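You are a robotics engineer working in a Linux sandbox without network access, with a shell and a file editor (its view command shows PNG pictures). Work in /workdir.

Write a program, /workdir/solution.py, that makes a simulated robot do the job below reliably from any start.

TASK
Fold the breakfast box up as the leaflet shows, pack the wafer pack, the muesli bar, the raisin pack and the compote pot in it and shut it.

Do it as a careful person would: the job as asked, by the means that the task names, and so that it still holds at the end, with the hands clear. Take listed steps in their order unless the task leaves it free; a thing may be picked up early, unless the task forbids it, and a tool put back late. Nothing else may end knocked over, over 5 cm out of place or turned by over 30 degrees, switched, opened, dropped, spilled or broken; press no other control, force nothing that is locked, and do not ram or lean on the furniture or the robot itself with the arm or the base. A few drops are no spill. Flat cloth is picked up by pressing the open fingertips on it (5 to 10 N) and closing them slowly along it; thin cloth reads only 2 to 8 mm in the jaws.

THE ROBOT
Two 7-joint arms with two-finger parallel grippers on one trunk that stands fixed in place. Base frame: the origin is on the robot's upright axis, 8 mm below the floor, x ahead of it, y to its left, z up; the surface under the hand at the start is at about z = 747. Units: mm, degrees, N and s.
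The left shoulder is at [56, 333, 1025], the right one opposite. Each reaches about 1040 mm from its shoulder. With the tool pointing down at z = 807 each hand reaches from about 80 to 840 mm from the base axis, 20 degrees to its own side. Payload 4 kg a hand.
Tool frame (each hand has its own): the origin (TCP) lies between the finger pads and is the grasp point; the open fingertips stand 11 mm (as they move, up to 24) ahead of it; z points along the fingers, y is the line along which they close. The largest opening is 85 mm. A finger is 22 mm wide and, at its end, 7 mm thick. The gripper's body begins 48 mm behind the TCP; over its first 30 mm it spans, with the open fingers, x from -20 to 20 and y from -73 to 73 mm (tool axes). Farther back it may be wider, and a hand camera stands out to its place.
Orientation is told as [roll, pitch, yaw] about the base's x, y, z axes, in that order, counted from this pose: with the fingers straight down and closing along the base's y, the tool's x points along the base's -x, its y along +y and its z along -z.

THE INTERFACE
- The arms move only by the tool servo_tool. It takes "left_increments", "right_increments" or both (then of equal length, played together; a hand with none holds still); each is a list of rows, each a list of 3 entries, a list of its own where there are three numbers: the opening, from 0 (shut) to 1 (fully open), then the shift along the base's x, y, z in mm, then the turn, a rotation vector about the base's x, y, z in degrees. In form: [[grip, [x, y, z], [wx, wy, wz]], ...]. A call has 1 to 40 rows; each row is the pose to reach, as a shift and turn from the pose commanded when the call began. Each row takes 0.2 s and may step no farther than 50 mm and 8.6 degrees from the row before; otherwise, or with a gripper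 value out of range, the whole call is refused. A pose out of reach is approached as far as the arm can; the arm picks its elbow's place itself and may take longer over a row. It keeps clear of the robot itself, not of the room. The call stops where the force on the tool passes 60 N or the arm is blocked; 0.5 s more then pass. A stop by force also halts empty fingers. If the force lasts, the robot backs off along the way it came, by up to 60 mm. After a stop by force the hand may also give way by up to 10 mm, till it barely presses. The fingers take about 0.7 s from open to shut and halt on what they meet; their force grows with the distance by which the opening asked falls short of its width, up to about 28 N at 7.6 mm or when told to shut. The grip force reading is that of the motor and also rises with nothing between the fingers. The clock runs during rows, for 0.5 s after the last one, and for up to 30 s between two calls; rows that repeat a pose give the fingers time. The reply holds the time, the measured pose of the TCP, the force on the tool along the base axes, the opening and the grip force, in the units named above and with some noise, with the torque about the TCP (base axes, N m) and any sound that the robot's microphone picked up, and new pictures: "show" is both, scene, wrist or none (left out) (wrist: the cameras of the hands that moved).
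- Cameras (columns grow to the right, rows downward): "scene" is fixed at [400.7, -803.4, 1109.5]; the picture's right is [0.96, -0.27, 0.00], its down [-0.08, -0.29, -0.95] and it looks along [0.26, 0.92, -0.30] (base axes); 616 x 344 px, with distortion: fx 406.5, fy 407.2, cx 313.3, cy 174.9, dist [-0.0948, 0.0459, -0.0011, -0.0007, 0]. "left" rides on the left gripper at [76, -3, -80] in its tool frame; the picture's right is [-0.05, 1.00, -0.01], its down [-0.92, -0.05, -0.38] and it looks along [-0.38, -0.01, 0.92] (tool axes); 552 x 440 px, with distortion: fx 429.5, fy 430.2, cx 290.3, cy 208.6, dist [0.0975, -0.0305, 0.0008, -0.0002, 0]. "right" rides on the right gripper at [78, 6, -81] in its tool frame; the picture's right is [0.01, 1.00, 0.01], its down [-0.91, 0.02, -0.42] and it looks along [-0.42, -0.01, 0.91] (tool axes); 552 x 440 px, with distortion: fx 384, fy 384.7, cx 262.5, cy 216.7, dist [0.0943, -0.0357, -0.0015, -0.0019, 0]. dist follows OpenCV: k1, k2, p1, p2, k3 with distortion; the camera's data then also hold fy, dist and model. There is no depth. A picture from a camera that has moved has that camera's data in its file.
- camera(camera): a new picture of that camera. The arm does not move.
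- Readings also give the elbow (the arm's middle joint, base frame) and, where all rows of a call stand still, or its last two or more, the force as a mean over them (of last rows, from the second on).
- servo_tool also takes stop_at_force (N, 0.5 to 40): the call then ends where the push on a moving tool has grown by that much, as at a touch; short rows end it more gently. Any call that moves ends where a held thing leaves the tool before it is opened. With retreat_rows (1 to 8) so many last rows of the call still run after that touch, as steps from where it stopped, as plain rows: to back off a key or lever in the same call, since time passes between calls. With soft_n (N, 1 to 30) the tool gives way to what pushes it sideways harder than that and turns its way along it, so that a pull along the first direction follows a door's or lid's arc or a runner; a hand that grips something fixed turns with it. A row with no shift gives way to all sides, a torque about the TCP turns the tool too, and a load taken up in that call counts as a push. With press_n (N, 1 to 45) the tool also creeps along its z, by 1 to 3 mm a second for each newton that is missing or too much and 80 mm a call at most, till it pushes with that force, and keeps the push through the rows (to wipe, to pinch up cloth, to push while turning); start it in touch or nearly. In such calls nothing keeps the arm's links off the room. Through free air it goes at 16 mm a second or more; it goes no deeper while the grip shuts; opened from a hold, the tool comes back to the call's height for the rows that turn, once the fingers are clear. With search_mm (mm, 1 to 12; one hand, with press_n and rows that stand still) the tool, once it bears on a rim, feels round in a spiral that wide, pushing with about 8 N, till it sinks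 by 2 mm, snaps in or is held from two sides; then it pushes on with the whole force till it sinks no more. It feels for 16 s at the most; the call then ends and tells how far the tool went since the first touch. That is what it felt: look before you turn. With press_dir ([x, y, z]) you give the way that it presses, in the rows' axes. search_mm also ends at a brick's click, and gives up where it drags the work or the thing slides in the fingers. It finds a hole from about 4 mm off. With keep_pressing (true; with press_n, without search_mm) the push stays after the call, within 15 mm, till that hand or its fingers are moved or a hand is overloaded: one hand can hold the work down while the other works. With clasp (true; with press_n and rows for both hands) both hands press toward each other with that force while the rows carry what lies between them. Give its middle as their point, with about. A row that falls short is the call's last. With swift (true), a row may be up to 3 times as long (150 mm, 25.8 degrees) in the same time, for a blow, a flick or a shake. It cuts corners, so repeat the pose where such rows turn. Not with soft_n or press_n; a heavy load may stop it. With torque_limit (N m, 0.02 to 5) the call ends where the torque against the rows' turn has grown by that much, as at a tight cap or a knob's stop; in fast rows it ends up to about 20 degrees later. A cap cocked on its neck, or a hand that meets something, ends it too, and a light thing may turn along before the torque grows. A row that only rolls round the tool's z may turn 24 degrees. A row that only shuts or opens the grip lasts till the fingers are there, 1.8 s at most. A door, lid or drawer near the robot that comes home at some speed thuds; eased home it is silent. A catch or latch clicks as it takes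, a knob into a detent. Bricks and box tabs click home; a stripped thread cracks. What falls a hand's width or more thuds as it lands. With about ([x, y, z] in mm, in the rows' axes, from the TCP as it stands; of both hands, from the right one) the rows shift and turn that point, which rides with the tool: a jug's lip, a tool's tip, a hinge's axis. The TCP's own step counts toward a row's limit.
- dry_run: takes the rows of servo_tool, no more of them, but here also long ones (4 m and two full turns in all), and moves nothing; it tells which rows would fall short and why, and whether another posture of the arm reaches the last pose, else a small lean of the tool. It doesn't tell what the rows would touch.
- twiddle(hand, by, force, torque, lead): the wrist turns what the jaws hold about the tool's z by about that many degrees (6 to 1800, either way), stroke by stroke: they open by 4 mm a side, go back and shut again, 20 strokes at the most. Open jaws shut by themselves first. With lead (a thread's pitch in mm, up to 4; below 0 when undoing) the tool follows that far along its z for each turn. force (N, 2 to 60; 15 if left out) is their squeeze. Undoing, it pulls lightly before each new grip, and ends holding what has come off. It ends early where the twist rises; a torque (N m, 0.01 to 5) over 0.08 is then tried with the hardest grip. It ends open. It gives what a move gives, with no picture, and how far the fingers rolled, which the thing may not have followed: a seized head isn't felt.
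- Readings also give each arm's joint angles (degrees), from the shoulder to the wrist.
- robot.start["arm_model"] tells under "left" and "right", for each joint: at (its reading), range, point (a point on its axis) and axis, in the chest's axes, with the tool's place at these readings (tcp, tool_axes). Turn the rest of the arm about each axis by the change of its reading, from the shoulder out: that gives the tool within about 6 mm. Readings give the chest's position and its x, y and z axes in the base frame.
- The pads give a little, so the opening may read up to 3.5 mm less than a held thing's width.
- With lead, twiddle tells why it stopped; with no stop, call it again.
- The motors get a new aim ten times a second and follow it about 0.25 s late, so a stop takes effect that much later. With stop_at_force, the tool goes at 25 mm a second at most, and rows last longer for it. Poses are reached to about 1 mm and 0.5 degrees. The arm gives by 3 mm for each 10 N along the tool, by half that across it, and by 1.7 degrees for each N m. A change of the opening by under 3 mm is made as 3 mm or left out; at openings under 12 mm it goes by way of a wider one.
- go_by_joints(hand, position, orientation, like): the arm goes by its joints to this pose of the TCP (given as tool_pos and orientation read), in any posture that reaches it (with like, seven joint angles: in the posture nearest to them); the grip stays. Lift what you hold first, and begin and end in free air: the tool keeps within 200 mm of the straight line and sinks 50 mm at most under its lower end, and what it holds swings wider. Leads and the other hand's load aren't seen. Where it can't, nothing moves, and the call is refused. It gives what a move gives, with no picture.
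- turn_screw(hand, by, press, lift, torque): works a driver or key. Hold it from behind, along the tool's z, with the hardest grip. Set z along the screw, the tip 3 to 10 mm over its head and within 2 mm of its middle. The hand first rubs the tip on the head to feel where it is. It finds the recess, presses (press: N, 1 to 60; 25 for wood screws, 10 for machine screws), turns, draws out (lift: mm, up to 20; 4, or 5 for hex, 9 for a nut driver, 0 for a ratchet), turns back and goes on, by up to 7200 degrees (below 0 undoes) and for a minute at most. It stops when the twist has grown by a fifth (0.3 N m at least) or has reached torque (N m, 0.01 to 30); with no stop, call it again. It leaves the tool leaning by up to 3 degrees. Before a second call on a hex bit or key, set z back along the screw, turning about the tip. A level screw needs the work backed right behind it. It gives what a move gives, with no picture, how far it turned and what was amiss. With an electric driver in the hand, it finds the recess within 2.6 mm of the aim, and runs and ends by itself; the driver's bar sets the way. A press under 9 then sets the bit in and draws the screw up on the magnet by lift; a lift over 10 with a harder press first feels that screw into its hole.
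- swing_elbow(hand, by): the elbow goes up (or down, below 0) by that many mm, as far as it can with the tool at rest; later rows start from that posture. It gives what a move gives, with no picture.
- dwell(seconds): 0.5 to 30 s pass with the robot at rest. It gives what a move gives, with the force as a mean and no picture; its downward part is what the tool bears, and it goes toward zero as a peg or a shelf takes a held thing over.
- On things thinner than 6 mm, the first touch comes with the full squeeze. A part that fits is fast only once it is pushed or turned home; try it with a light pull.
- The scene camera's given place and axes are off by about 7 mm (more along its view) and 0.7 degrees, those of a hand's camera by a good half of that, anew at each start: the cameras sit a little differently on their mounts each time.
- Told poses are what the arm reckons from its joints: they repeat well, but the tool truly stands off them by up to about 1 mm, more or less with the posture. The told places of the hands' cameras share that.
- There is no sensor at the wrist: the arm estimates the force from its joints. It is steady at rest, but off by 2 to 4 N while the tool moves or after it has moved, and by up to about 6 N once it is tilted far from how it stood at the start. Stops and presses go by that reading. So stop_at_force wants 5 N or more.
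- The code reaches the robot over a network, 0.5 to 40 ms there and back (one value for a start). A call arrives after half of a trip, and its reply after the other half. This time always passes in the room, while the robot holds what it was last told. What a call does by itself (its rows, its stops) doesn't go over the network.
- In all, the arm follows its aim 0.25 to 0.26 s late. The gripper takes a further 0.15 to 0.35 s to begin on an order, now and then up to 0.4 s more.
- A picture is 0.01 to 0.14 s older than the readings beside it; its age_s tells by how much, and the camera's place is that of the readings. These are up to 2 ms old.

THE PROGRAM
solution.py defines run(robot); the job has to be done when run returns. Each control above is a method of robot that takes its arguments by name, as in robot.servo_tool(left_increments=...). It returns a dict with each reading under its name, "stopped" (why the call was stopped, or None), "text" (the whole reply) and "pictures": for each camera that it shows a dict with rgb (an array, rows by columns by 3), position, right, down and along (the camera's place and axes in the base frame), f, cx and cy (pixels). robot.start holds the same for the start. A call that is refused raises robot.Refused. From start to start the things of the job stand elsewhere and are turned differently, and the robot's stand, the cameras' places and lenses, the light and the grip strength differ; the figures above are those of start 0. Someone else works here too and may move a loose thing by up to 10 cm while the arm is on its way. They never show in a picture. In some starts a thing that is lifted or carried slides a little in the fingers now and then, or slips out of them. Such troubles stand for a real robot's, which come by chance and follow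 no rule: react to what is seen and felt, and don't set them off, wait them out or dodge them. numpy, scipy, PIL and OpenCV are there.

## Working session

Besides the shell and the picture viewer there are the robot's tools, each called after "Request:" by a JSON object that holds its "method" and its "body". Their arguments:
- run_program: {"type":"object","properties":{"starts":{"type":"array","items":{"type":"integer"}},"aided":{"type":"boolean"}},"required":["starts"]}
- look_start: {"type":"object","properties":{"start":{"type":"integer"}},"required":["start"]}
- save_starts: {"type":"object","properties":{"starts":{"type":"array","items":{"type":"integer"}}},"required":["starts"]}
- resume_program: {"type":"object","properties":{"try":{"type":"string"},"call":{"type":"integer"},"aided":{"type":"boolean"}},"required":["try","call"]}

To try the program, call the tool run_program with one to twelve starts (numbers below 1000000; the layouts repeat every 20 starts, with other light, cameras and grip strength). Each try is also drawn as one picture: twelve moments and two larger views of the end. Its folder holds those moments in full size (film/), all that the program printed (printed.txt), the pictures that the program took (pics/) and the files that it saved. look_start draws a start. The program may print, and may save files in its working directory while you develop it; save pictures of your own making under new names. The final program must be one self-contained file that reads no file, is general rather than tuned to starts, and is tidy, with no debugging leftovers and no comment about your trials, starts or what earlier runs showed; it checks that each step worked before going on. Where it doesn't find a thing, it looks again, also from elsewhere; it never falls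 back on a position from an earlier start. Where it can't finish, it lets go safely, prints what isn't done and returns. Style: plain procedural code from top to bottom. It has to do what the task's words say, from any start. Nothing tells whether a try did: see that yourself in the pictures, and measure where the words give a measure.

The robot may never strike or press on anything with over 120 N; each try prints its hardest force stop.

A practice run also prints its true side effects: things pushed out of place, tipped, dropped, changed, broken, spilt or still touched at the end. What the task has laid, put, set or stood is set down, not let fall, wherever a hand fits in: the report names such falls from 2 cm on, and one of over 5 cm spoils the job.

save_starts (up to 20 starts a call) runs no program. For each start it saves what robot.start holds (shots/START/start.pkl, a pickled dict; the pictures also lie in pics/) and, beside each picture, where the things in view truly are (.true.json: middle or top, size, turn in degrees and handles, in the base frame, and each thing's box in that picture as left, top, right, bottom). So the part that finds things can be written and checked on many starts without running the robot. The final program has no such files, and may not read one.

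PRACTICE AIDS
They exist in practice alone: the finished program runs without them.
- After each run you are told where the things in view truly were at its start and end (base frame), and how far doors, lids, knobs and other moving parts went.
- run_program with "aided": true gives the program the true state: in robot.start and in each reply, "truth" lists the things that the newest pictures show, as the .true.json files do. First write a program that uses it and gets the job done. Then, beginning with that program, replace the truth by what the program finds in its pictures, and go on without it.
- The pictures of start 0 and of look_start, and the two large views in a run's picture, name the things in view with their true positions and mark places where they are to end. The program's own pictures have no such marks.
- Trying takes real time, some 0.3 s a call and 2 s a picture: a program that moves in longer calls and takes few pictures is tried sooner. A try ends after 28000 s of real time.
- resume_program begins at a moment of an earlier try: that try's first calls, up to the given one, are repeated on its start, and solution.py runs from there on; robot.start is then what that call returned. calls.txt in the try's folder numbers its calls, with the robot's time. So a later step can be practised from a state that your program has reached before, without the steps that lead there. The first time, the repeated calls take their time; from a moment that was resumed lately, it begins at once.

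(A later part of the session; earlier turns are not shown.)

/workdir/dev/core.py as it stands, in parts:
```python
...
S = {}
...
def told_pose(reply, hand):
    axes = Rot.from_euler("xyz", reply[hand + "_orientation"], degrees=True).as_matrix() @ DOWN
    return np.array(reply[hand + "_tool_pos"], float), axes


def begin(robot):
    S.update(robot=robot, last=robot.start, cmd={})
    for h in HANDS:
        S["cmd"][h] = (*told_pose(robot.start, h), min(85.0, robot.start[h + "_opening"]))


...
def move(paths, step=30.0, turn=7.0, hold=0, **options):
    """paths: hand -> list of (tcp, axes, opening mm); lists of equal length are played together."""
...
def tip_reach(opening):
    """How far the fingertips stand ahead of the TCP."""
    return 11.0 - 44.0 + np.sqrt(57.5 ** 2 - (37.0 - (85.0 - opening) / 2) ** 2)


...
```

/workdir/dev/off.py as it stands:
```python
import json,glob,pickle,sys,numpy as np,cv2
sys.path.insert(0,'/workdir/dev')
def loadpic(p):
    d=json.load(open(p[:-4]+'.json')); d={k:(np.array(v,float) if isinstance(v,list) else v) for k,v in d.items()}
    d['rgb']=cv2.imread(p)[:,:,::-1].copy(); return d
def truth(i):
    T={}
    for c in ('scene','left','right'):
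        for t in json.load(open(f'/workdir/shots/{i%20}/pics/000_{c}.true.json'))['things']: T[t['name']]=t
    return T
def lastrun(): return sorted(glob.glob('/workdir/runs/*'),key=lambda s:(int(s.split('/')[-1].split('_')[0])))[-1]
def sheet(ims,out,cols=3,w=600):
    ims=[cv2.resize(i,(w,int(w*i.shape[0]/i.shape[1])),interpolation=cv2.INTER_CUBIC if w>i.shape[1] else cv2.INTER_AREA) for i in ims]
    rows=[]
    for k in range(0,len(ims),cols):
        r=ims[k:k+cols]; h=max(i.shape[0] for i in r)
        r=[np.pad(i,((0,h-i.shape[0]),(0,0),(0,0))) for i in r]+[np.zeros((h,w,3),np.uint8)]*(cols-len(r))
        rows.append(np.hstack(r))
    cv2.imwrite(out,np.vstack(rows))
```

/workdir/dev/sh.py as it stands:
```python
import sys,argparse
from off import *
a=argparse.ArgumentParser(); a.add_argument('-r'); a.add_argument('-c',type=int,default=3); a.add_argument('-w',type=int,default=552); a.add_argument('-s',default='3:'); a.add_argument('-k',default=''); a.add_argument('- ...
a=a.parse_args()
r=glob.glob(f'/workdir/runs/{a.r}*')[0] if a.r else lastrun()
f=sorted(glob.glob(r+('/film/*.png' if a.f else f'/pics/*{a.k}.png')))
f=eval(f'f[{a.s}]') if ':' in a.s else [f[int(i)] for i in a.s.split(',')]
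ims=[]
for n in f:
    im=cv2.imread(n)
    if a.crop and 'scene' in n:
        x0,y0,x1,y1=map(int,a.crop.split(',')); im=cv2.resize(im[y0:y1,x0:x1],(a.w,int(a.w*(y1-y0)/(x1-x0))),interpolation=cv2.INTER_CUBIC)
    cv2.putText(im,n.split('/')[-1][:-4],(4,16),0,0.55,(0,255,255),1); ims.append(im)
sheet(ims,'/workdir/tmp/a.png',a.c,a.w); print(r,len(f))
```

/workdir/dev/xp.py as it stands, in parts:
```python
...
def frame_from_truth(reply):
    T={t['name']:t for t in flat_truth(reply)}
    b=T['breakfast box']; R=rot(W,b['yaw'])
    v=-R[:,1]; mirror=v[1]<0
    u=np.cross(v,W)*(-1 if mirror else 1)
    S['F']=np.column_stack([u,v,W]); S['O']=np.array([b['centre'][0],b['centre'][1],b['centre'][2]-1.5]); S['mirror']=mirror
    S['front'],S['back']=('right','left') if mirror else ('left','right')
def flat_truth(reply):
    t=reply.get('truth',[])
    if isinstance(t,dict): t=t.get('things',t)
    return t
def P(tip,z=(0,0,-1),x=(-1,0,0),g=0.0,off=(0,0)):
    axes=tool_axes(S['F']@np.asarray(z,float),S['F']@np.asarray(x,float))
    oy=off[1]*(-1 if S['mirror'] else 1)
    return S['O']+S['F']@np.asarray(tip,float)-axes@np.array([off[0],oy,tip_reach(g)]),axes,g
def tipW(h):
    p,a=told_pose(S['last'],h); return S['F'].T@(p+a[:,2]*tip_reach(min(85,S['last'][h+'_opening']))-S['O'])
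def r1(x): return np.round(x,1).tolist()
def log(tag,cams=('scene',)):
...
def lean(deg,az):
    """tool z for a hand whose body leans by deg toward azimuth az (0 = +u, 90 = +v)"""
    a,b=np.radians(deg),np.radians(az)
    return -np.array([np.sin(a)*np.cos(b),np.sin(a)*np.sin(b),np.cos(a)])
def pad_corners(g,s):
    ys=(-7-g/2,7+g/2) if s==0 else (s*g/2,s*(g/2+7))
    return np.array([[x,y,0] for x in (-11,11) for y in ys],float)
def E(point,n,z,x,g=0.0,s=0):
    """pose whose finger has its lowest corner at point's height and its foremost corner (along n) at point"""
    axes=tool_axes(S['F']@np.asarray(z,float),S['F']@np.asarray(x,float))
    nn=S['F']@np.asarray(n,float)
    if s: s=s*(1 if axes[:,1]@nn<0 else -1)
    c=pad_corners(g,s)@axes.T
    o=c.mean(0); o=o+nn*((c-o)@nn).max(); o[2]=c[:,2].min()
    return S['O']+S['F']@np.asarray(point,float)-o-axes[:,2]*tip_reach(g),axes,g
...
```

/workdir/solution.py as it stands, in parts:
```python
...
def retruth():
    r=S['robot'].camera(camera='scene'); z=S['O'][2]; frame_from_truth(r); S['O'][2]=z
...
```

```bash
cd /workdir; ./L
```

```text
side face in t=8 l[34.2, 18.9, 3.8] F[-3.3, 2.4, 24.7] o0.0 r[-154.6, -30.0, 0.7] F[-10.1, -1.3, 1.7] o0.0
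side face t=10 l[35.2, 18.6, 4.0] F[-2.1, 1.6, 25.9] o0.0 r[-145.1, -30.0, 22.0] F[-0.5, 0.5, -1.6] o0.0 box[6.1, -1.7, 1.5] 1 tilt0
side face lean3 in t=16 l[33.6, 18.9, 3.8] F[-4.9, 1.0, 24.4] o0.0 r[-155.1, -30.1, 1.0] F[-10.6, -2.3, 3.6] o0.0
side face lean3 t=17 l[34.6, 18.7, 4.0] F[-3.3, 0.1, 24.3] o0.0 r[-145.9, -30.6, 22.1] F[-2.6, 1.0, -2.0] o0.0 box[5.1, -1.8, 1.5] 1 tilt0
corner in t=22 l[32.6, 18.9, 4.1] F[-6.4, 2.6, 25.3] o0.0 r[-155.6, -30.3, 0.4] F[-8.5, 0.2, 1.7] o0.0
corner t=24 l[33.7, 18.7, 4.0] F[-4.7, 1.8, 24.9] o0.0 r[-147.3, -30.9, 22.0] F[-1.8, 0.5, -1.3] o0.0 box[5.0, -0.9, 1.5] 0 tilt0
outer in t=30 l[33.2, 18.5, 3.9] F[-5.6, 0.7, 25.7] o0.0 r[-149.2, -30.6, 0.2] F[-7.7, 1.3, 0.5] o0.0
outer t=32 l[33.5, 18.3, 3.9] F[-5.3, 0.5, 25.5] o0.0 r[-142.1, -30.2, 21.4] F[0.4, 0.6, -2.2] o0.0 box[5.0, -1.9, 1.5] 0 tilt0
outer lean 8 in t=37 l[30.6, 18.8, 3.8] F[-7.7, 5.0, 25.6] o0.0 r[-146.4, -29.8, 2.9] F[-4.4, -0.4, 6.2] o0.0
outer lean 8 t=39 l[30.7, 18.8, 3.8] F[-7.7, 4.9, 25.8] o0.0 r[-142.1, -30.2, 22.4] F[-0.6, 0.5, -0.5] o0.0 box[2.0, -1.0, 1.5] 0 tilt0
inner lean 4 in t=44 l[33.9, 19.3, 3.9] F[-3.8, 4.0, 24.0] o0.0 r[-107.3, -31.4, 3.1] F[-8.6, -1.8, 1.5] o72.4
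inner lean 4 t=46 l[34.3, 19.2, 3.9] F[-3.8, 4.1, 23.7] o0.0 r[-100.2, -31.1, 24.5] F[-1.9, 1.1, -0.6] o70.0 box[5.0, -1.0, 1.5] 0 tilt0
inner lean 12 in t=50 l[31.7, 19.5, 3.9] F[-9.1, 4.1, 26.2] o0.0 r[-106.5, -29.8, 11.0] F[-3.4, 1.0, 2.7] o71.2
inner lean 12 t=53 l[31.8, 19.5, 3.9] F[-9.0, 4.0, 26.2] o0.0 r[-101.1, -30.7, 30.4] F[-1.3, 0.7, 0.9] o70.4 box[3.0, -1.0, 1.5] 0 tilt0
```

```bash
cd /workdir; cat > dev/e1.py <<'E'
def note(s): open('log.txt','a').write(s+'\n')
def run(robot):
    begin(robot); frame_from_truth(robot.start)
    Fh,Bh=S['front'],S['back']
    def probe(tag,u,v,z,x,h=Bh,deep=(-2,-8)):
        Q=lambda w:E([u,v,w],U,z,x)
        move({h:[Q(30),Q(8)]}); s=tag
        for w in deep:
            r=move({h:Q(w)},step=4,hold=2)
            p,a=told_pose(r,h); c=(pad_corners(0,0)+[0,0,tip_reach(0)])@a.T+p
            s+=f" low {c[:,2].min()-S['O'][2]:.2f} F {r[h+'_contact_force'][2]}"
        note(s); move({h:Q(30)})
    move({Bh:P([-60,-40,100])})
    probe('card',-60,-40,lean(0,0),(-1,0,0),deep=(1,-2,-8))
    probe('card x30',-60,-40,lean(30,180),(-1,0,0),deep=(1,-2,-8))
    probe('table',-160,-40,lean(0,0),(-1,0,0))
    for d in (10,20,30,45):
        probe(f'table x{d}',-160,-40,lean(d,180),(-1,0,0))
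    for d in (10,20,35):
        probe(f'table y{d}',-160,-40,lean(d,-90),(-1,0,0))
    zl=lean(20,60)
    hold=lambda w:P([30,20,w],zl)
    Q=lambda u,w:E([u,-30,w],U,lean(0,0),(-1,0,0))
    move({Fh:[P([40,80,150],zl),hold(20)],Bh:[Q(-160,50)]})
    move({Fh:hold(-12),Bh:Q(-156,0)},step=6)
    inter=8
    move({Bh:Q(-149.5+inter,0)},step=3)
    for a in np.radians([2,4,6,8,10,12,14,16]):
        r=move({Bh:Q(-96.5-(53-inter)*np.cos(a),53*np.sin(a))})
        t=[t for t in flat_truth(robot.camera(camera='right')) if t['name']=='breakfast box right side']
        note(f"{r1(tipW(Bh))} {r[Bh+'_contact_force']} {r[Bh+'_orientation']} {t[0]['now'] if t else None} edge {53*np.sin(np.radians(t[0]['now'])) if t else 0:.1f}")
E
cat dev/core.py dev/xp.py dev/e1.py > solution.py
```

```text
(no output)
```

Request:
{"method": "run_program", "body": {"starts": [1], "aided": true}}

```text
start 1: the program ran to its end; ended at 69 s after 62 calls; force stops 0; side effects: bb box is still touched; picture: runs/010_start1/film.png
truly, at the start (base frame, mm): breakfast box middle [554.0, 64.0, 745.0], turned 177.0 degrees; wafer pack middle [447.0, 438.0, 755.0], turned 170.0 degrees; breakfast box inside top [554.0, 62.0, 746.0], turned 177.0 degrees; muesli bar middle [472.0, 310.0, 753.0], turned 39.0 degrees; raisin pack middle [430.0, -298.0, 753.0], turned 115.0 degrees; compote pot middle [550.0, -362.0, 755.0], turned -54.0 degrees; breakfast box lid middle [544.0, -157.0, 745.0], turned to 0.0 degrees (shut 90.0, open 0.0); breakfast box lid flap middle [540.0, -260.0, 745.0], turned to 0.0 degrees (shut 90.0, open 0.0); breakfast box right lid wing middle [432.0, -156.0, 745.0], turned to 0.0 degrees (shut 90.0, open 0.0); breakfast box left lid wing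 middle [657.0, -165.0, 745.0], turned to 0.0 degrees (shut 90.0, open 0.0); breakfast box back wall middle [549.0, -49.0, 745.0], turned to -0.0 degrees (shut 90.0, open 0.0); breakfast box right back ear middle [426.0, -43.0, 745.0], turned to 0.0 degrees (shut 90.0, open 0.0); breakfast box inner wall middle [562.0, 236.0, 745.0], turned to -0.0 degrees (shut 90.0, open 0.0); breakfast box right front ear middle [436.0, 182.0, 745.0], turned to -0.0 degrees (shut 90.0, open 0.0); breakfast box wall top middle [560.0, 207.0, 745.0], turned to -0.0 degrees (shut 90.0, open 0.0); breakfast box front wall middle [559.0, 177.0, 745.0], turned to -0.0 degrees (shut 90.0, open 0.0)
truly, at the end (base frame, mm): breakfast box middle [557.0, 63.0, 745.0], turned 178.0 degrees; wafer pack middle [447.0, 438.0, 755.0], turned 170.0 degrees; breakfast box inside top [557.0, 62.0, 746.0], turned 178.0 degrees; muesli bar middle [472.0, 310.0, 753.0], turned 39.0 degrees; raisin pack middle [430.0, -298.0, 753.0], turned 115.0 degrees; compote pot middle [550.0, -362.0, 755.0], turned -54.0 degrees; breakfast box right side middle [434.0, 69.0, 745.0], turned to 0.7 degrees (shut 90.0, open 0.0); breakfast box left side middle [680.0, 58.0, 745.0], turned to 0.0 degrees (shut 90.0, open 0.0); breakfast box front wall middle [562.0, 176.0, 745.0], turned to 0.0 degrees (shut 90.0, open 0.0); breakfast box right back ear middle [430.0, -44.0, 745.0], turned to 0.0 degrees (shut 90.0, open 0.0); breakfast box wall top middle [563.0, 206.0, 745.0], turned to -0.0 degrees (shut 90.0, open 0.0); breakfast box left front ear middle [685.0, 170.0, 745.0], turned to 0.0 degrees (shut 90.0, open 0.0); breakfast box back wall middle [552.0, -50.0, 745.0], turned to 0.0 degrees (shut 90.0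, open 0.0); breakfast box right front ear middle [439.0, 181.0, 745.0], turned to 0.0 degrees (shut 90.0, open 0.0); breakfast box inner wall middle [565.0, 236.0, 745.0], turned to -0.0 degrees (shut 90.0, open 0.0); breakfast box left back ear middle [675.0, -54.0, 745.0], turned to 0.0 degrees (shut 90.0, open 0.0)
truly, parts that move: breakfast box lid turns from 90 (shut) to 0 (open) degrees: 0 at the start, 0 to 0 on the way, -0 at the end; breakfast box lid flap turns from 90 (shut) to 0 (open) degrees: 0 at the start, 0 to 0 on the way, 0 at the end; breakfast box right lid wing turns from 90 (shut) to 0 (open) degrees: 0 at the start, 0 to 0 on the way, 0 at the end; breakfast box left lid wing turns from 90 (shut) to 0 (open) degrees: 0 at the start, 0 to 0 on the way, 0 at the end; breakfast box back wall turns from 90 (shut) to 0 (open) degrees: -0 at the start, -0 to -0 on the way, 0 at the end; breakfast box right back ear turns from 90 (shut) to 0 (open) degrees: 0 at the start, 0 to 0 on the way, 0 at the end; breakfast box inner wall turns from 90 (shut) to 0 (open) degrees: -0 at the start, -0 to -0 on the way, -0 at the end; breakfast box right front ear turns from 90 (shut) to 0 (open) degrees: -0 at the start, -0 to -0 on the way, 0 at the end
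```

```bash
cd /workdir; ./L;  python3 dev/sh.py -c 4 -w 400 -s 3,5,7,9
```

```text
card low 3.40 F 4.6 low 3.30 F 9.2 low 3.08 F 19.8
card x30 low 3.52 F 6.3 low 3.31 F 11.7 low 3.12 F 22.7
table low 0.33 F 5.2 low 0.21 F 17.5
table x10 low 0.42 F 4.9 low 0.33 F 16.7
table x20 low 0.64 F 5.5 low 0.63 F 18.0
table x30 low 0.50 F 6.6 low 0.40 F 18.5
table x45 low 0.58 F 8.7 low 0.44 F 21.9
table y10 low -0.43 F 3.9 low -0.53 F 15.5
table y20 low -0.87 F 6.1 low -0.98 F 18.6
table y35 low -1.17 F 3.4 low -1.23 F 17.5
[-156.1, -30.3, 0.8] [-6.5, 0.1, -1.3] [-0.2, 0.3, -3.0] 0.2 edge 0.2
[-155.8, -30.3, 2.8] [-4.4, -1.2, -2.0] [-0.2, 0.3, -3.0] 2.4 edge 2.2
[-156.0, -30.1, 4.4] [-4.9, -0.2, -3.0] [-0.2, 0.3, -3.0] 4.1 edge 3.8
[-155.8, -30.2, 5.8] [-5.2, 0.6, -3.0] [-0.2, 0.3, -3.0] 5.6 edge 5.2
[-155.4, -29.9, 7.4] [-5.7, 0.6, -0.8] [-0.2, 0.3, -3.0] 2.3 edge 2.1
[-152.4, -30.2, 11.2] [-1.9, -1.0, -1.3] [-0.1, -0.2, -3.1] 0.7 edge 0.6
[-151.8, -29.6, 13.4] [-1.6, -0.2, -0.5] [-0.1, -0.2, -3.1] 0.7 edge 0.6
[-151.3, -29.8, 14.8] [-2.2, 0.9, -1.8] [-0.1, -0.2, -3.1] 0.7 edge 0.6
/workdir/runs/010_start1 4
```

View /workdir/tmp/a.png

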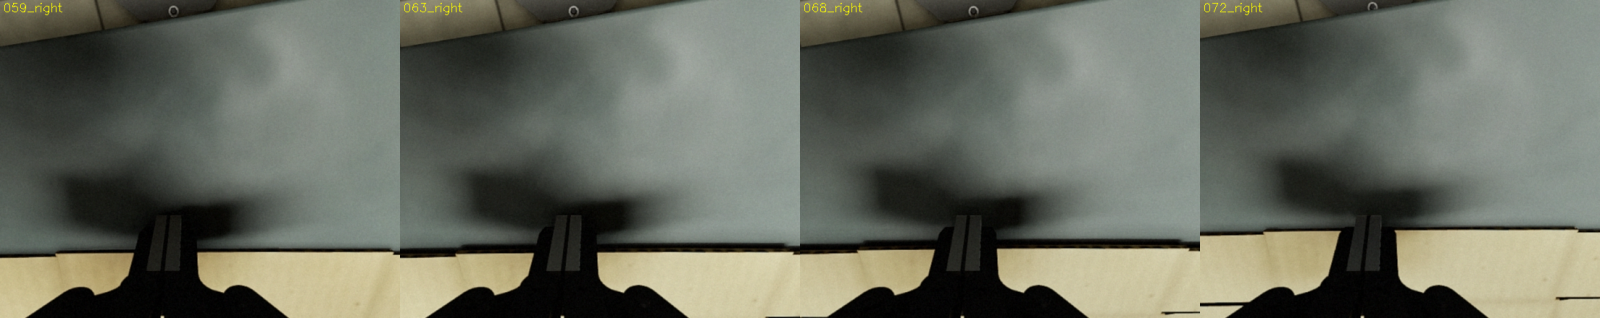

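```bash
cd /workdir; cat >> dev/xp.py <<'E'
def note(s): open('log.txt','a').write(s+'\n')
def ang(name,cams=('scene',)):
    for c in cams:
        t=[t for t in flat_truth(S['robot'].camera(camera=c)) if t['name']=='breakfast box '+name]
        if t: return t[0]['now']
E
cat > dev/e1.py <<'E'
def run(robot):
    begin(robot); frame_from_truth(robot.start)
    Fh,Bh=S['front'],S['back']
    zl=lean(15,90)
    hold=lambda w:P([30,20,w],zl)
    Q=lambda u,w:E([u,-30,w],U,lean(0,0),(-1,0,0))
    move({Fh:[P([40,80,150],zl),hold(20)],Bh:[Q(-160,150),Q(-160,50)]})
    move({Fh:hold(-18),Bh:Q(-156,-0.5)},step=6); log('hold',())
    inter=17; sh=6
    move({Bh:Q(-149.5+sh+inter,0)},step=3); log('in')
    for a in np.radians([4,8,12,16,20,25,30,37,45]):
        r=move({Bh:Q(-96.5+sh-(53-inter)*np.cos(a),(53-inter*0.7)*np.sin(a))})
        t=ang('right side',['right']) or 0
        note(f"{r1(tipW(Bh))} {r[Bh+'_contact_force']} {r[Fh+'_contact_force']} {r[Bh+'_orientation']} {t} edge {53*np.sin(np.radians(t)):.1f}")
    move({Bh:[Q(-150,40),Q(-170,40)]},step=5); log('rel')
    robot.dwell(seconds=10); log('rel10')
E
cat dev/core.py dev/xp.py dev/e1.py > solution.py
```

```text
(no output)
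```

Request:
{"method": "run_program", "body": {"starts": [1], "aided": true}}

```text
start 1: the program ran to its end; ended at 30 s after 26 calls; force stops 0; side effects: bb box is still touched; picture: runs/011_start1/film.png
truly, at the start (base frame, mm): breakfast box middle [554.0, 64.0, 745.0], turned 177.0 degrees; wafer pack middle [447.0, 438.0, 755.0], turned 170.0 degrees; breakfast box inside top [554.0, 62.0, 746.0], turned 177.0 degrees; muesli bar middle [472.0, 310.0, 753.0], turned 39.0 degrees; raisin pack middle [430.0, -298.0, 753.0], turned 115.0 degrees; compote pot middle [550.0, -362.0, 755.0], turned -54.0 degrees; breakfast box lid middle [544.0, -157.0, 745.0], turned to 0.0 degrees (shut 90.0, open 0.0); breakfast box lid flap middle [540.0, -260.0, 745.0], turned to 0.0 degrees (shut 90.0, open 0.0); breakfast box right lid wing middle [432.0, -156.0, 745.0], turned to 0.0 degrees (shut 90.0, open 0.0); breakfast box left lid wing middle [657.0, -165.0, 745.0], turned to 0.0 degrees (shut 90.0, open 0.0); breakfast box back wall middle [549.0, -49.0, 745.0], turned to -0.0 degrees (shut 90.0, open 0.0); breakfast box right back ear middle [426.0, -43.0, 745.0], turned to 0.0 degrees (shut 90.0, open 0.0); breakfast box inner wall middle [562.0, 236.0, 745.0], turned to -0.0 degrees (shut 90.0, open 0.0); breakfast box right front ear middle [436.0, 182.0, 745.0], turned to -0.0 degrees (shut 90.0, open 0.0); breakfast box wall top middle [560.0, 207.0, 745.0], turned to -0.0 degrees (shut 90.0, open 0.0); breakfast box front wall middle [559.0, 177.0, 745.0], turned to -0.0 degrees (shut 90.0, open 0.0)
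truly, at the end (base frame, mm): breakfast box middle [566.0, 63.0, 745.0], turned 178.0 degrees; wafer pack middle [447.0, 438.0, 755.0], turned 170.0 degrees; breakfast box inside top [566.0, 61.0, 746.0], turned 178.0 degrees; muesli bar middle [472.0, 310.0, 753.0], turned 39.0 degrees; raisin pack middle [430.0, -298.0, 753.0], turned 115.0 degrees; compote pot middle [550.0, -362.0, 755.0], turned -54.0 degrees; breakfast box right side middle [443.0, 67.0, 749.0], turned to 9.8 degrees (shut 90.0, open 0.0); breakfast box front wall middle [570.0, 176.0, 745.0], turned to 0.0 degrees (shut 90.0, open 0.0); breakfast box left side middle [689.0, 59.0, 745.0], turned to 0.0 degrees (shut 90.0, open 0.0); breakfast box wall top middle [571.0, 206.0, 745.0], turned to -0.0 degrees (shut 90.0, open 0.0); breakfast box right back ear middle [440.0, -46.0, 749.0], turned to 0.0 degrees (shut 90.0, open 0.0); breakfast box left front ear middle [693.0, 172.0, 745.0], turned to 0.1 degrees (shut 90.0, open 0.0); breakfast box back wall middle [563.0, -50.0, 745.0], turned to 0.0 degrees (shut 90.0, open 0.0); breakfast box inner wall middle [571.0, 235.0, 745.0], turned to -0.0 degrees (shut 90.0, open 0.0); breakfast box right front ear middle [447.0, 179.0, 749.0], turned to 0.1 degrees (shut 90.0, open 0.0); breakfast box left back ear middle [686.0, -53.0, 745.0], turned to 0.0 degrees (shut 90.0, open 0.0)
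truly, parts that move: breakfast box lid turns from 90 (shut) to 0 (open) degrees: 0 at the start, 0 to 0 on the way, 0 at the end; breakfast box lid flap turns from 90 (shut) to 0 (open) degrees: 0 at the start, 0 to 0 on the way, 0 at the end; breakfast box right lid wing turns from 90 (shut) to 0 (open) degrees: 0 at the start, 0 to 0 on the way, 0 at the end; breakfast box left lid wing turns from 90 (shut) to 0 (open) degrees: 0 at the start, 0 to 0 on the way, 0 at the end; breakfast box back wall turns from 90 (shut) to 0 (open) degrees: -0 at the start, -0 to -0 on the way, 0 at the end; breakfast box right back ear turns from 90 (shut) to 0 (open) degrees: 0 at the start, 0 to 0 on the way, 0 at the end; breakfast box inner wall turns from 90 (shut) to 0 (open) degrees: -0 at the start, -0 to -0 on the way, -0 at the end; breakfast box right front ear turns from 90 (shut) to 0 (open) degrees: -0 at the start, -0 to 0.1 on the way, 0.1 at the end
```

```bash
cd /workdir; ./L
```

```text
hold t=7 l[31.0, 19.7, 2.2] F[-8.8, 4.6, 35.5] o0.0 r[-167.6, -29.9, 0.5] F[-3.0, 1.9, 0.9] o0.0
in t=9 l[38.7, 20.0, 2.4] F[1.7, 2.3, 30.6] o0.0 r[-149.6, -30.6, 0.4] F[-18.7, -3.2, 6.6] o0.0 box[10.0, -0.5, 1.5] 1 tilt0
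[-148.6, -30.9, 0.8] [-16.4, -0.6, -0.5] [2.5, 2.0, 30.1] [-0.3, 1.3, -2.7] 0 edge 0.0
[-147.2, -31.3, 1.5] [-15.1, 0.7, -1.1] [3.6, 2.1, 30.2] [-0.4, 1.3, -2.8] 0.8 edge 0.7
[-147.0, -31.6, 4.2] [-15.8, 0.4, -2.6] [3.7, 2.0, 30.2] [-0.4, 1.3, -2.8] 4.0 edge 3.7
[-146.5, -31.6, 7.5] [-17.8, 0.9, -3.2] [3.9, 1.8, 30.2] [-0.4, 1.3, -2.8] 7.4 edge 6.8
[-146.1, -32.0, 10.0] [-16.2, -2.7, -0.3] [3.9, 2.0, 30.1] [-0.5, 1.4, -2.9] 10.3 edge 9.5
[-145.3, -31.8, 12.8] [-17.4, -2.1, -1.6] [4.1, 1.8, 30.1] [-0.5, 1.5, -2.8] 13.3 edge 12.2
[-144.3, -31.8, 16.7] [-15.6, -1.0, -1.6] [4.2, 1.9, 30.1] [-0.5, 1.4, -2.8] 17.6 edge 16.0
[-142.4, -31.9, 21.8] [-19.1, -2.3, 1.0] [4.4, 1.8, 29.9] [-0.5, 1.5, -2.8] 23.7 edge 21.3
[-139.4, -31.9, 27.6] [-19.9, -2.3, 5.4] [4.9, 1.8, 29.5] [-0.6, 1.5, -2.8] 30.4 edge 26.8
rel t=19 l[40.8, 19.9, 2.6] F[4.3, 2.0, 30.3] o0.0 r[-180.4, -30.1, 39.9] F[-1.3, 0.9, -1.2] o0.0 Rs=10 box[12.0, -0.4, 1.5] 1 tilt0
rel10 t=19 l[40.8, 19.9, 2.6] F[4.3, 2.0, 30.3] o0.0 r[-180.4, -30.1, 39.9] F[-1.3, 0.9, -1.2] o0.0 Rs=10 box[12.0, -0.4, 1.5] 1 tilt0
```

```bash
cd /workdir; cat > dev/harness.py <<'E'
import pickle, base64
def _counted(robot):
    import types
    ns = types.SimpleNamespace(start=robot.start, Refused=robot.Refused)
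    for name in ('servo_tool','camera','dry_run','go_by_joints','dwell','swing_elbow'):
        def call(_n=name, **kw):
            r = getattr(robot, _n)(**kw); S['calls'] = S.get('calls', 0) + 1
            return r
        setattr(ns, name, call)
    return ns
def checkpoint(tag):
    S['last'] = S['robot'].dwell(seconds=0.5)
    pickle.dump({k: v for k, v in S.items() if k not in ('robot', 'last')}, open(f'state_{tag}.pkl', 'wb'))
    note(f"== {tag} call {S['calls']} t={S['last']['time']}")
def run(robot):
    robot = _counted(robot)
    begin(robot)
    names = [f.__name__ for f in STAGES]
    first = 0
    if RESUME:
        S.update(pickle.loads(base64.b64decode(RESUME[1])))
        first = names.index(RESUME[0]) + 1
    for f in STAGES[first:]:
        f(); checkpoint(f.__name__)
        if f.__name__ == UNTIL: break
E
cat > B <<'E'
#!/usr/bin/env python3
# B files... [-r run stage] [-u stage]
import sys,glob,base64,pickle,argparse
a=argparse.ArgumentParser(); a.add_argument('files',nargs='+'); a.add_argument('-r',nargs=2); a.add_argument('-u'); a=a.parse_args()
src=''.join(open(f'/workdir/dev/{f}.py').read()+'\n' for f in ['core','xp']+a.files+['harness'])
res=None
if a.r:
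    d=glob.glob(f'/workdir/runs/{a.r[0]}*')[0]
    b=open(glob.glob(f'{d}/**/state_{a.r[1]}.pkl',recursive=True)[0],'rb').read()
    res=(a.r[1],base64.b64encode(b).decode()); print('try',d.split('/')[-1],'call',pickle.loads(b)['calls'])
src+=f'RESUME={res!r}\nUNTIL={a.u!r}\n'
compile(src,'solution.py','exec'); open('/workdir/solution.py','w').write(src)
E
chmod +x B
cat > dev/e1.py <<'E'
def s1():
    frame_from_truth(S['robot'].start)
    Fh,Bh=S['front'],S['back']
    zl=lean(15,90)
    hold=lambda w:P([30,20,w],zl)
    Q=lambda u,w:E([u,-30,w],U,lean(0,0),(-1,0,0))
    move({Fh:[P([40,80,150],zl),hold(20)],Bh:[Q(-160,150),Q(-160,50)]})
    move({Fh:hold(-18),Bh:Q(-156,-0.5)},step=6)
    inter=17; sh=6
    move({Bh:Q(-149.5+sh+inter,0)},step=3)
    move({Bh:[Q(-96.5+sh-(53-inter)*np.cos(a),(53-inter*0.7)*np.sin(a)) for a in np.radians([4,8,12,16,20,25,30,37,45,55,65])]},step=5); log('up')
    move({Bh:[Q(-150,40),Q(-170,40)]},step=10); log('rel')
    retruth()
def s2():
    Fh,Bh=S['front'],S['back']
    Q=lambda u,w:E([u,0,w],U,lean(20,180),(-1,0,0))
    def at(a):
        a=np.radians(a); return Q(-96.5-44*np.cos(a)-1.5*np.sin(a),max(1,1.5+44*np.sin(a)-(8 if a<1.2 else 0)))
    move({Fh:[P([30,20,30],lean(15,90)),P([50,60,30],lean(25,60)),P([50,60,-10],lean(25,60))],Bh:Q(-160,5)},step=10)
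    for top,wait in ((60,0),(90,0),(90,30),(110,0),(130,0)):
        move({Bh:[at(a) for a in range(30 if top<100 else 50,top+1,10)]},step=8,hold=2); log(f'at{top}')
        if wait: S['robot'].dwell(seconds=wait)
        move({Bh:[at(a) for a in range(top,49,-10)]+[Q(-160,20)]},step=10); log('rel')
    S['robot'].dwell(seconds=30); log('rel30')
STAGES=[s1,s2]
E
./B e1
```

```text
(no output)
```

Request:
{"method": "run_program", "body": {"starts": [1], "aided": true}}

```text
start 1: the program ran to its end; ended at 111 s after 34 calls; force stops 0; side effects: bb box is still touched; picture: runs/012_start1/film.png
truly, at the start (base frame, mm): breakfast box middle [554.0, 64.0, 745.0], turned 177.0 degrees; wafer pack middle [447.0, 438.0, 755.0], turned 170.0 degrees; breakfast box inside top [554.0, 62.0, 746.0], turned 177.0 degrees; muesli bar middle [472.0, 310.0, 753.0], turned 39.0 degrees; raisin pack middle [430.0, -298.0, 753.0], turned 115.0 degrees; compote pot middle [550.0, -362.0, 755.0], turned -54.0 degrees; breakfast box lid middle [544.0, -157.0, 745.0], turned to 0.0 degrees (shut 90.0, open 0.0); breakfast box lid flap middle [540.0, -260.0, 745.0], turned to 0.0 degrees (shut 90.0, open 0.0); breakfast box right lid wing middle [432.0, -156.0, 745.0], turned to 0.0 degrees (shut 90.0, open 0.0); breakfast box left lid wing middle [657.0, -165.0, 745.0], turned to 0.0 degrees (shut 90.0, open 0.0); breakfast box back wall middle [549.0, -49.0, 745.0], turned to -0.0 degrees (shut 90.0, open 0.0); breakfast box right back ear middle [426.0, -43.0, 745.0], turned to 0.0 degrees (shut 90.0, open 0.0); breakfast box inner wall middle [562.0, 236.0, 745.0], turned to -0.0 degrees (shut 90.0, open 0.0); breakfast box right front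 ear middle [436.0, 182.0, 745.0], turned to -0.0 degrees (shut 90.0, open 0.0); breakfast box wall top middle [560.0, 207.0, 745.0], turned to -0.0 degrees (shut 90.0, open 0.0); breakfast box front wall middle [559.0, 177.0, 745.0], turned to -0.0 degrees (shut 90.0, open 0.0)
truly, at the end (base frame, mm): breakfast box middle [565.0, 62.0, 745.0], turned 178.0 degrees; wafer pack middle [447.0, 438.0, 755.0], turned 170.0 degrees; breakfast box inside top [565.0, 60.0, 746.0], turned 178.0 degrees; muesli bar middle [472.0, 310.0, 753.0], turned 39.0 degrees; raisin pack middle [430.0, -298.0, 753.0], turned 115.0 degrees; compote pot middle [550.0, -362.0, 755.0], turned -54.0 degrees; breakfast box right side middle [442.0, 66.0, 748.0], turned to 7.5 degrees (shut 90.0, open 0.0); breakfast box front wall middle [569.0, 175.0, 745.0], turned to 0.1 degrees (shut 90.0, open 0.0); breakfast box left front ear middle [692.0, 171.0, 745.0], turned to 0.1 degrees (shut 90.0, open 0.0); breakfast box left side middle [688.0, 58.0, 745.0], turned to 0.0 degrees (shut 90.0, open 0.0); breakfast box wall top middle [570.0, 205.0, 745.0], turned to -0.0 degrees (shut 90.0, open 0.0); breakfast box inner wall middle [571.0, 234.0, 745.0], turned to -0.0 degrees (shut 90.0, open 0.0); breakfast box right front ear middle [446.0, 178.0, 748.0], turned to 0.1 degrees (shut 90.0, open 0.0); breakfast box right back ear middle [439.0, -47.0, 748.0], turned to 0.0 degrees (shut 90.0, open 0.0); breakfast box back wall middle [562.0, -51.0, 745.0], turned to 0.0 degrees (shut 90.0, open 0.0); breakfast box left back ear middle [685.0, -54.0, 745.0], turned to 0.0 degrees (shut 90.0, open 0.0)
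truly, parts that move: breakfast box lid turns from 90 (shut) to 0 (open) degrees: 0 at the start, 0 to 0 on the way, 0 at the end; breakfast box lid flap turns from 90 (shut) to 0 (open) degrees: 0 at the start, 0 to 0 on the way, 0 at the end; breakfast box right lid wing turns from 90 (shut) to 0 (open) degrees: 0 at the start, 0 to 0 on the way, 0 at the end; breakfast box left lid wing turns from 90 (shut) to 0 (open) degrees: 0 at the start, 0 to 0 on the way, 0 at the end; breakfast box back wall turns from 90 (shut) to 0 (open) degrees: -0 at the start, -0 to -0 on the way, 0 at the end; breakfast box right back ear turns from 90 (shut) to 0 (open) degrees: 0 at the start, 0 to 0 on the way, 0 at the end; breakfast box inner wall turns from 90 (shut) to 0 (open) degrees: -0 at the start, -0 to -0 on the way, -0 at the end; breakfast box right front ear turns from 90 (shut) to 0 (open) degrees: -0 at the start, -0 to 0.1 on the way, 0.1 at the end
```

```bash
cd /workdir; ./L
```

```text
up t=13 l[40.9, 19.8, 2.6] F[5.0, 2.6, 28.0] o0.0 r[-116.6, -30.6, 37.3] F[-0.9, 1.9, 0.7] o0.0 Rs=7 box[13.0, -0.3, 1.5] 1 tilt0
rel t=15 l[40.8, 19.8, 2.6] F[5.1, 2.5, 28.0] o0.0 r[-181.2, -30.3, 40.0] F[-1.9, 1.0, -0.9] o0.0 Rs=7 box[13.0, -0.3, 1.5] 1 tilt0
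== s1 call 9 t=16.4
at60 t=22 l[51.4, 59.9, 4.3] F[-8.1, 2.2, 24.0] o0.0 r[-130.3, -0.2, 35.5] F[-1.2, -0.4, 1.1] o0.0 Rs=7 box[-3.0, -0.1, 1.5] 0 tilt0
rel t=24 l[51.4, 59.8, 4.3] F[-7.9, 2.1, 23.9] o0.0 r[-170.2, -0.4, 23.8] F[-0.9, -0.1, 1.6] o0.0 Rs=7 box[-3.0, -0.1, 1.5] 0 tilt0
at90 t=27 l[51.5, 59.7, 4.3] F[-7.9, 2.1, 23.9] o0.0 r[-108.2, 0.1, 49.7] F[-0.3, 1.5, -0.2] o0.0 Rs=7 box[-3.0, -0.1, 1.5] 0 tilt0
rel t=30 l[51.6, 59.6, 4.3] F[-7.7, 2.1, 23.8] o0.0 r[-170.2, -0.1, 23.9] F[0.5, 0.4, 0.5] o0.0 Rs=7 box[-3.0, -0.1, 1.5] 0 tilt0
at90 t=33 l[51.7, 59.5, 4.3] F[-7.5, 1.9, 23.8] o0.0 r[-108.5, -0.2, 49.6] F[0.2, -0.8, -0.7] o0.0 Rs=7 box[-3.0, -0.1, 1.5] 0 tilt0
rel t=66 l[52.4, 59.2, 4.6] F[-5.8, 0.9, 23.1] o0.0 r[-170.2, 0.3, 24.1] F[1.3, 0.2, -0.7] o0.0 Rs=8 box[-2.0, -1.1, 1.5] 0 tilt0
at110 t=69 l[52.5, 59.1, 4.6] F[-5.8, 0.9, 23.0] o0.0 r[-93.7, 0.3, 46.7] F[-1.2, -0.6, 0.3] o0.0 Rs=8 box[-2.0, -1.1, 1.5] 0 tilt0
rel t=72 l[52.5, 59.1, 4.6] F[-5.5, 0.7, 23.0] o0.0 r[-170.1, 0.1, 23.7] F[-0.5, -1.2, -0.3] o0.0 Rs=8 box[-2.0, -1.1, 1.5] 0 tilt0
at130 t=76 l[52.6, 59.0, 4.6] F[-5.4, 0.7, 22.9] o0.0 r[-79.9, -0.1, 39.1] F[-0.3, -0.9, 0.7] o0.0 Rs=8 box[-2.0, -1.1, 1.5] 0 tilt0
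rel t=79 l[52.6, 59.0, 4.6] F[-5.2, 0.6, 22.9] o0.0 r[-170.1, 0.2, 23.5] F[-0.8, -0.4, 2.8] o0.0 Rs=8 box[-2.0, -1.1, 1.5] 0 tilt0
rel30 t=79 l[52.6, 59.0, 4.6] F[-5.2, 0.6, 22.9] o0.0 r[-170.1, 0.2, 23.5] F[-0.8, -0.4, 2.8] o0.0 Rs=8 box[-2.0, -1.1, 1.5] 0 tilt0
== s2 call 34 t=110.7
```

```bash
cd /workdir; python3 - <<'E'
s=open('dev/e1.py').read()
s=s[:s.index('def s2')]+'''def s2():
    Fh,Bh=S['front'],S['back']
    move({Fh:[P([30,20,30],lean(15,90)),P([60,40,30],lean(25,30)),P([57,40,-12],lean(25,30))]},step=10); log('held',())
    retruth()
    z=lean(35,180)
    K=lambda u,w:P([u,-20,w],z,(0,1,0),85,off=(0,42.5*S['sg']))
    S['sg']=-1 if (P([0,0,0],z,(0,1,0))[1][:,1]@S['F'][:,0])>0 else 1
    move({Bh:[K(-160,40),K(-156,10)]})
    move({Bh:K(-156,1)},step=4); log('down')
    for u in (-147,-143,-139): move({Bh:K(u,2)},step=3); log(f'u{u}')
    def at(a,r=42):
        a=np.radians(a); return -96.5-r*np.cos(a)-1.5*np.sin(a),1.5+r*np.sin(a)-1.5*np.cos(a)
    move({Bh:[K(*at(a)) for a in (10,20,30,40,50)]},step=5); log('K50')
    move({Bh:[K(*at(30)),K(-160,20),K(-170,60)]}); log('rel')
    Q=lambda u,w:E([u,0,w],U,lean(20,180),(-1,0,0))
    move({Bh:[Q(-170,60),Q(-160,5)]})
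    def qa(a):
        u,w=at(a,44); return Q(u,w-7.5)
    for top,wait in ((90,0),(90,30),(110,0),(130,0)):
        move({Bh:[qa(a) for a in range(20,top+1,10)]},step=8,hold=2); log(f'at{top}')
        if wait: S['robot'].dwell(seconds=wait)
        move({Bh:[qa(a) for a in range(top,49,-10)]+[Q(-160,20)]},step=10); log('rel')
    S['robot'].dwell(seconds=30); log('rel30')
STAGES=[s1,s2]
'''
open('dev/e1.py','w').write(s)
E
./B e1 -r 012 s1
```

```text
try 012_start1 call 9
```

Request:
{"method": "resume_program", "body": {"try": "012_start1", "call": 9, "aided": true}}

```text
start 1: the program ran to its end; ended at 122 s after 36 calls; force stops 0; side effects: bb box is still touched; picture: runs/013_start1/film.png
truly, at the start (base frame, mm): breakfast box middle [554.0, 64.0, 745.0], turned 177.0 degrees; wafer pack middle [447.0, 438.0, 755.0], turned 170.0 degrees; breakfast box inside top [554.0, 62.0, 746.0], turned 177.0 degrees; muesli bar middle [472.0, 310.0, 753.0], turned 39.0 degrees; raisin pack middle [430.0, -298.0, 753.0], turned 115.0 degrees; compote pot middle [550.0, -362.0, 755.0], turned -54.0 degrees; breakfast box lid middle [544.0, -157.0, 745.0], turned to 0.0 degrees (shut 90.0, open 0.0); breakfast box lid flap middle [540.0, -260.0, 745.0], turned to 0.0 degrees (shut 90.0, open 0.0); breakfast box right lid wing middle [432.0, -156.0, 745.0], turned to 0.0 degrees (shut 90.0, open 0.0); breakfast box left lid wing middle [657.0, -165.0, 745.0], turned to 0.0 degrees (shut 90.0, open 0.0); breakfast box back wall middle [549.0, -49.0, 745.0], turned to -0.0 degrees (shut 90.0, open 0.0); breakfast box right back ear middle [426.0, -43.0, 745.0], turned to 0.0 degrees (shut 90.0, open 0.0); breakfast box inner wall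 middle [562.0, 236.0, 745.0], turned to -0.0 degrees (shut 90.0, open 0.0); breakfast box right front ear middle [436.0, 182.0, 745.0], turned to -0.0 degrees (shut 90.0, open 0.0); breakfast box wall top middle [560.0, 207.0, 745.0], turned to -0.0 degrees (shut 90.0, open 0.0); breakfast box front wall middle [559.0, 177.0, 745.0], turned to -0.0 degrees (shut 90.0, open 0.0)
truly, at the end (base frame, mm): breakfast box middle [568.0, 61.0, 745.0], turned 179.0 degrees; wafer pack middle [447.0, 438.0, 755.0], turned 170.0 degrees; breakfast box inside top [568.0, 59.0, 746.0], turned 179.0 degrees; muesli bar middle [472.0, 310.0, 753.0], turned 39.0 degrees; raisin pack middle [430.0, -298.0, 753.0], turned 115.0 degrees; compote pot middle [550.0, -362.0, 755.0], turned -54.0 degrees; breakfast box left side middle [691.0, 60.0, 745.0], turned to 0.2 degrees (shut 90.0, open 0.0); breakfast box right side middle [459.0, 62.0, 769.0], turned to 63.1 degrees (shut 90.0, open 0.0); breakfast box left front ear middle [692.0, 172.0, 745.0], turned to 0.1 degrees (shut 90.0, open 0.0); breakfast box front wall middle [569.0, 174.0, 745.0], turned to 0.0 degrees (shut 90.0, open 0.0); breakfast box wall top middle [569.0, 204.0, 745.0], turned to -0.0 degrees (shut 90.0, open 0.0); breakfast box right front ear middle [461.0, 175.0, 769.0], turned to 0.1 degrees (shut 90.0, open 0.0); breakfast box right back ear middle [458.0, -50.0, 769.0], turned to 0.0 degrees (shut 90.0, open 0.0); breakfast box inner wall middle [570.0, 234.0, 745.0], turned to -0.0 degrees (shut 90.0, open 0.0); breakfast box left back ear middle [690.0, -53.0, 745.0], turned to 0.0 degrees (shut 90.0, open 0.0); breakfast box back wall middle [567.0, -52.0, 745.0], turned to 0.0 degrees (shut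 90.0, open 0.0)
truly, parts that move: breakfast box lid turns from 90 (shut) to 0 (open) degrees: 0 at the start, 0 to 0 on the way, 0 at the end; breakfast box lid flap turns from 90 (shut) to 0 (open) degrees: 0 at the start, 0 to 0 on the way, 0 at the end; breakfast box right lid wing turns from 90 (shut) to 0 (open) degrees: 0 at the start, 0 to 0 on the way, 0 at the end; breakfast box left lid wing turns from 90 (shut) to 0 (open) degrees: 0 at the start, 0 to 0 on the way, 0 at the end; breakfast box back wall turns from 90 (shut) to 0 (open) degrees: -0 at the start, -0 to -0 on the way, 0 at the end; breakfast box right back ear turns from 90 (shut) to 0 (open) degrees: 0 at the start, 0 to 0 on the way, 0 at the end; breakfast box inner wall turns from 90 (shut) to 0 (open) degrees: -0 at the start, -0 to -0 on the way, -0 at the end; breakfast box right front ear turns from 90 (shut) to 0 (open) degrees: -0 at the start, -0 to 0.1 on the way, 0.1 at the end
```

```bash
cd /workdir; ./L
```

```text
held t=20 l[58.2, 39.6, 6.1] F[-9.7, 2.6, 27.8] o0.0 r[-194.7, -26.6, 40.0] F[-2.2, 0.5, -1.5] o0.0
down t=25 l[62.1, 38.5, 6.1] F[-8.8, 2.5, 27.8] o0.0 r[-121.9, -20.3, 26.8] F[-3.6, -1.5, 4.8] o86.0 Rs=7 box[0.0, 0.0, 1.5] 0 tilt0
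u-147 t=26 l[62.2, 38.5, 6.1] F[-8.8, 2.4, 27.7] o0.0 r[-113.4, -19.8, 27.2] F[-2.4, -0.7, 4.6] o85.6 Rs=7 box[0.0, 0.0, 1.5] 0 tilt0
u-143 t=27 l[62.2, 38.5, 6.1] F[-8.5, 2.4, 27.7] o0.0 r[-110.5, -19.7, 27.8] F[-5.9, -2.9, 6.1] o85.2 Rs=8 box[0.0, 0.0, 1.5] 0 tilt0
u-139 t=28 l[63.0, 38.3, 6.0] F[-7.6, 2.3, 26.4] o0.0 r[-108.2, -19.4, 27.7] F[-9.3, -2.6, 6.2] o85.6 Rs=9 box[1.0, -1.0, 1.5] 0 tilt0
K50 t=31 l[64.5, 38.1, 6.1] F[-4.3, 2.1, 26.7] o0.0 r[-92.6, -20.9, 55.2] F[-7.8, -3.4, 0.4] o85.6 Rs=44 box[2.0, -1.0, 1.5] 0 tilt0
rel t=32 l[64.5, 38.1, 6.1] F[-4.4, 2.1, 26.6] o0.0 r[-135.5, -20.2, 84.7] F[0.8, -0.7, 0.6] o85.2 Rs=18 box[2.0, -1.0, 1.5] 0 tilt0
at90 t=39 l[64.7, 38.0, 6.1] F[-3.7, 1.8, 26.6] o0.0 r[-111.2, 0.5, 42.1] F[-6.4, -0.5, 1.6] o0.0 Rs=81 box[3.0, -1.9, 1.5] 0 tilt0
rel t=41 l[64.8, 38.0, 6.1] F[-3.7, 1.8, 26.6] o0.0 r[-170.2, -0.6, 23.9] F[0.7, -1.3, 2.5] o0.0 Rs=40 box[3.0, -1.9, 1.5] 0 tilt0
at90 t=44 l[64.9, 38.0, 6.1] F[-3.5, 1.7, 26.5] o0.0 r[-109.4, -0.1, 42.8] F[-5.3, 1.0, 2.7] o0.0 Rs=84 box[3.0, -1.9, 1.5] 0 tilt0
rel t=77 l[65.5, 37.7, 5.9] F[-2.1, 1.2, 26.0] o0.0 r[-170.1, 0.2, 24.6] F[0.3, -0.3, 1.9] o0.0 Rs=48 box[4.0, -1.9, 1.5] 0 tilt0
at110 t=81 l[65.5, 37.7, 5.9] F[-2.0, 1.2, 25.8] o0.0 r[-94.3, 0.7, 41.7] F[-5.3, 1.0, 4.6] o0.0 Rs=102 box[4.0, -1.9, 1.5] 0 tilt0
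rel t=83 l[65.6, 37.7, 5.9] F[-2.0, 1.2, 25.9] o0.0 r[-170.4, -0.5, 23.7] F[-0.3, -0.4, 0.4] o0.0 Rs=53 box[4.0, -1.9, 1.5] 0 tilt0
at130 t=87 l[65.6, 37.7, 5.9] F[-1.9, 1.2, 25.8] o0.0 r[-80.2, 0.5, 34.7] F[-3.3, 0.5, 4.1] o0.0 Rs=123 box[4.0, -1.9, 1.5] 0 tilt0
rel t=90 l[65.6, 37.7, 5.9] F[-2.0, 1.0, 25.9] o0.0 r[-170.2, -0.3, 24.2] F[-1.7, 0.5, 2.0] o0.0 Rs=63 box[4.0, -1.9, 1.5] 0 tilt0
rel30 t=90 l[65.6, 37.7, 5.9] F[-2.0, 1.0, 25.9] o0.0 r[-170.2, -0.3, 24.2] F[-1.7, 0.5, 2.0] o0.0 Rs=63 box[4.0, -1.9, 1.5] 0 tilt0
== s2 call 45 t=122.0
```

```bash
cd /workdir; python3 - <<'E'
s=open('dev/e1.py').read()
s=s[:s.index('    for top,wait in')].replace("; log('down')","").replace("; log(f'u{u}')","").replace("; log('K50')","").replace("; log('rel')\n    Q=","\n    Q=")+'''    cur=20
    for top,wait in ((96,0),(96,0),(96,0),(96,1),(96,2),(96,4),(96,8),(150,0),(170,0),(186,0),(186,1)):
        move({Bh:[qa(a) if a<140 else Q(at(a,44)[0],at(a,44)[1]-7.5+(a-130)*.15) for a in list(range(cur,top,10))+[top]]},step=8,hold=2); a0=ang('right side',('scene','right')); f=S['last'][Bh+'_contact_force']
        for _ in range(wait): f1=S['robot'].dwell(seconds=30)[Bh+'_mean force']
        a1=ang('right side',('scene','right')) if wait else None
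        move({Bh:[qa(a) for a in range(min(top,160),39,-10)]},step=12); note(f"{a0} {a1} wait {wait*30} -> {ang('right side')} F {f} {f1 if wait else ''}"); cur=50
    for _ in range(3): S['robot'].dwell(seconds=30); note(str(ang('right side')))
STAGES=[s1,s2]
'''
open('dev/e1.py','w').write(s)
E
./B e1 -r 012 s1
```

```text
try 012_start1 call 9
```

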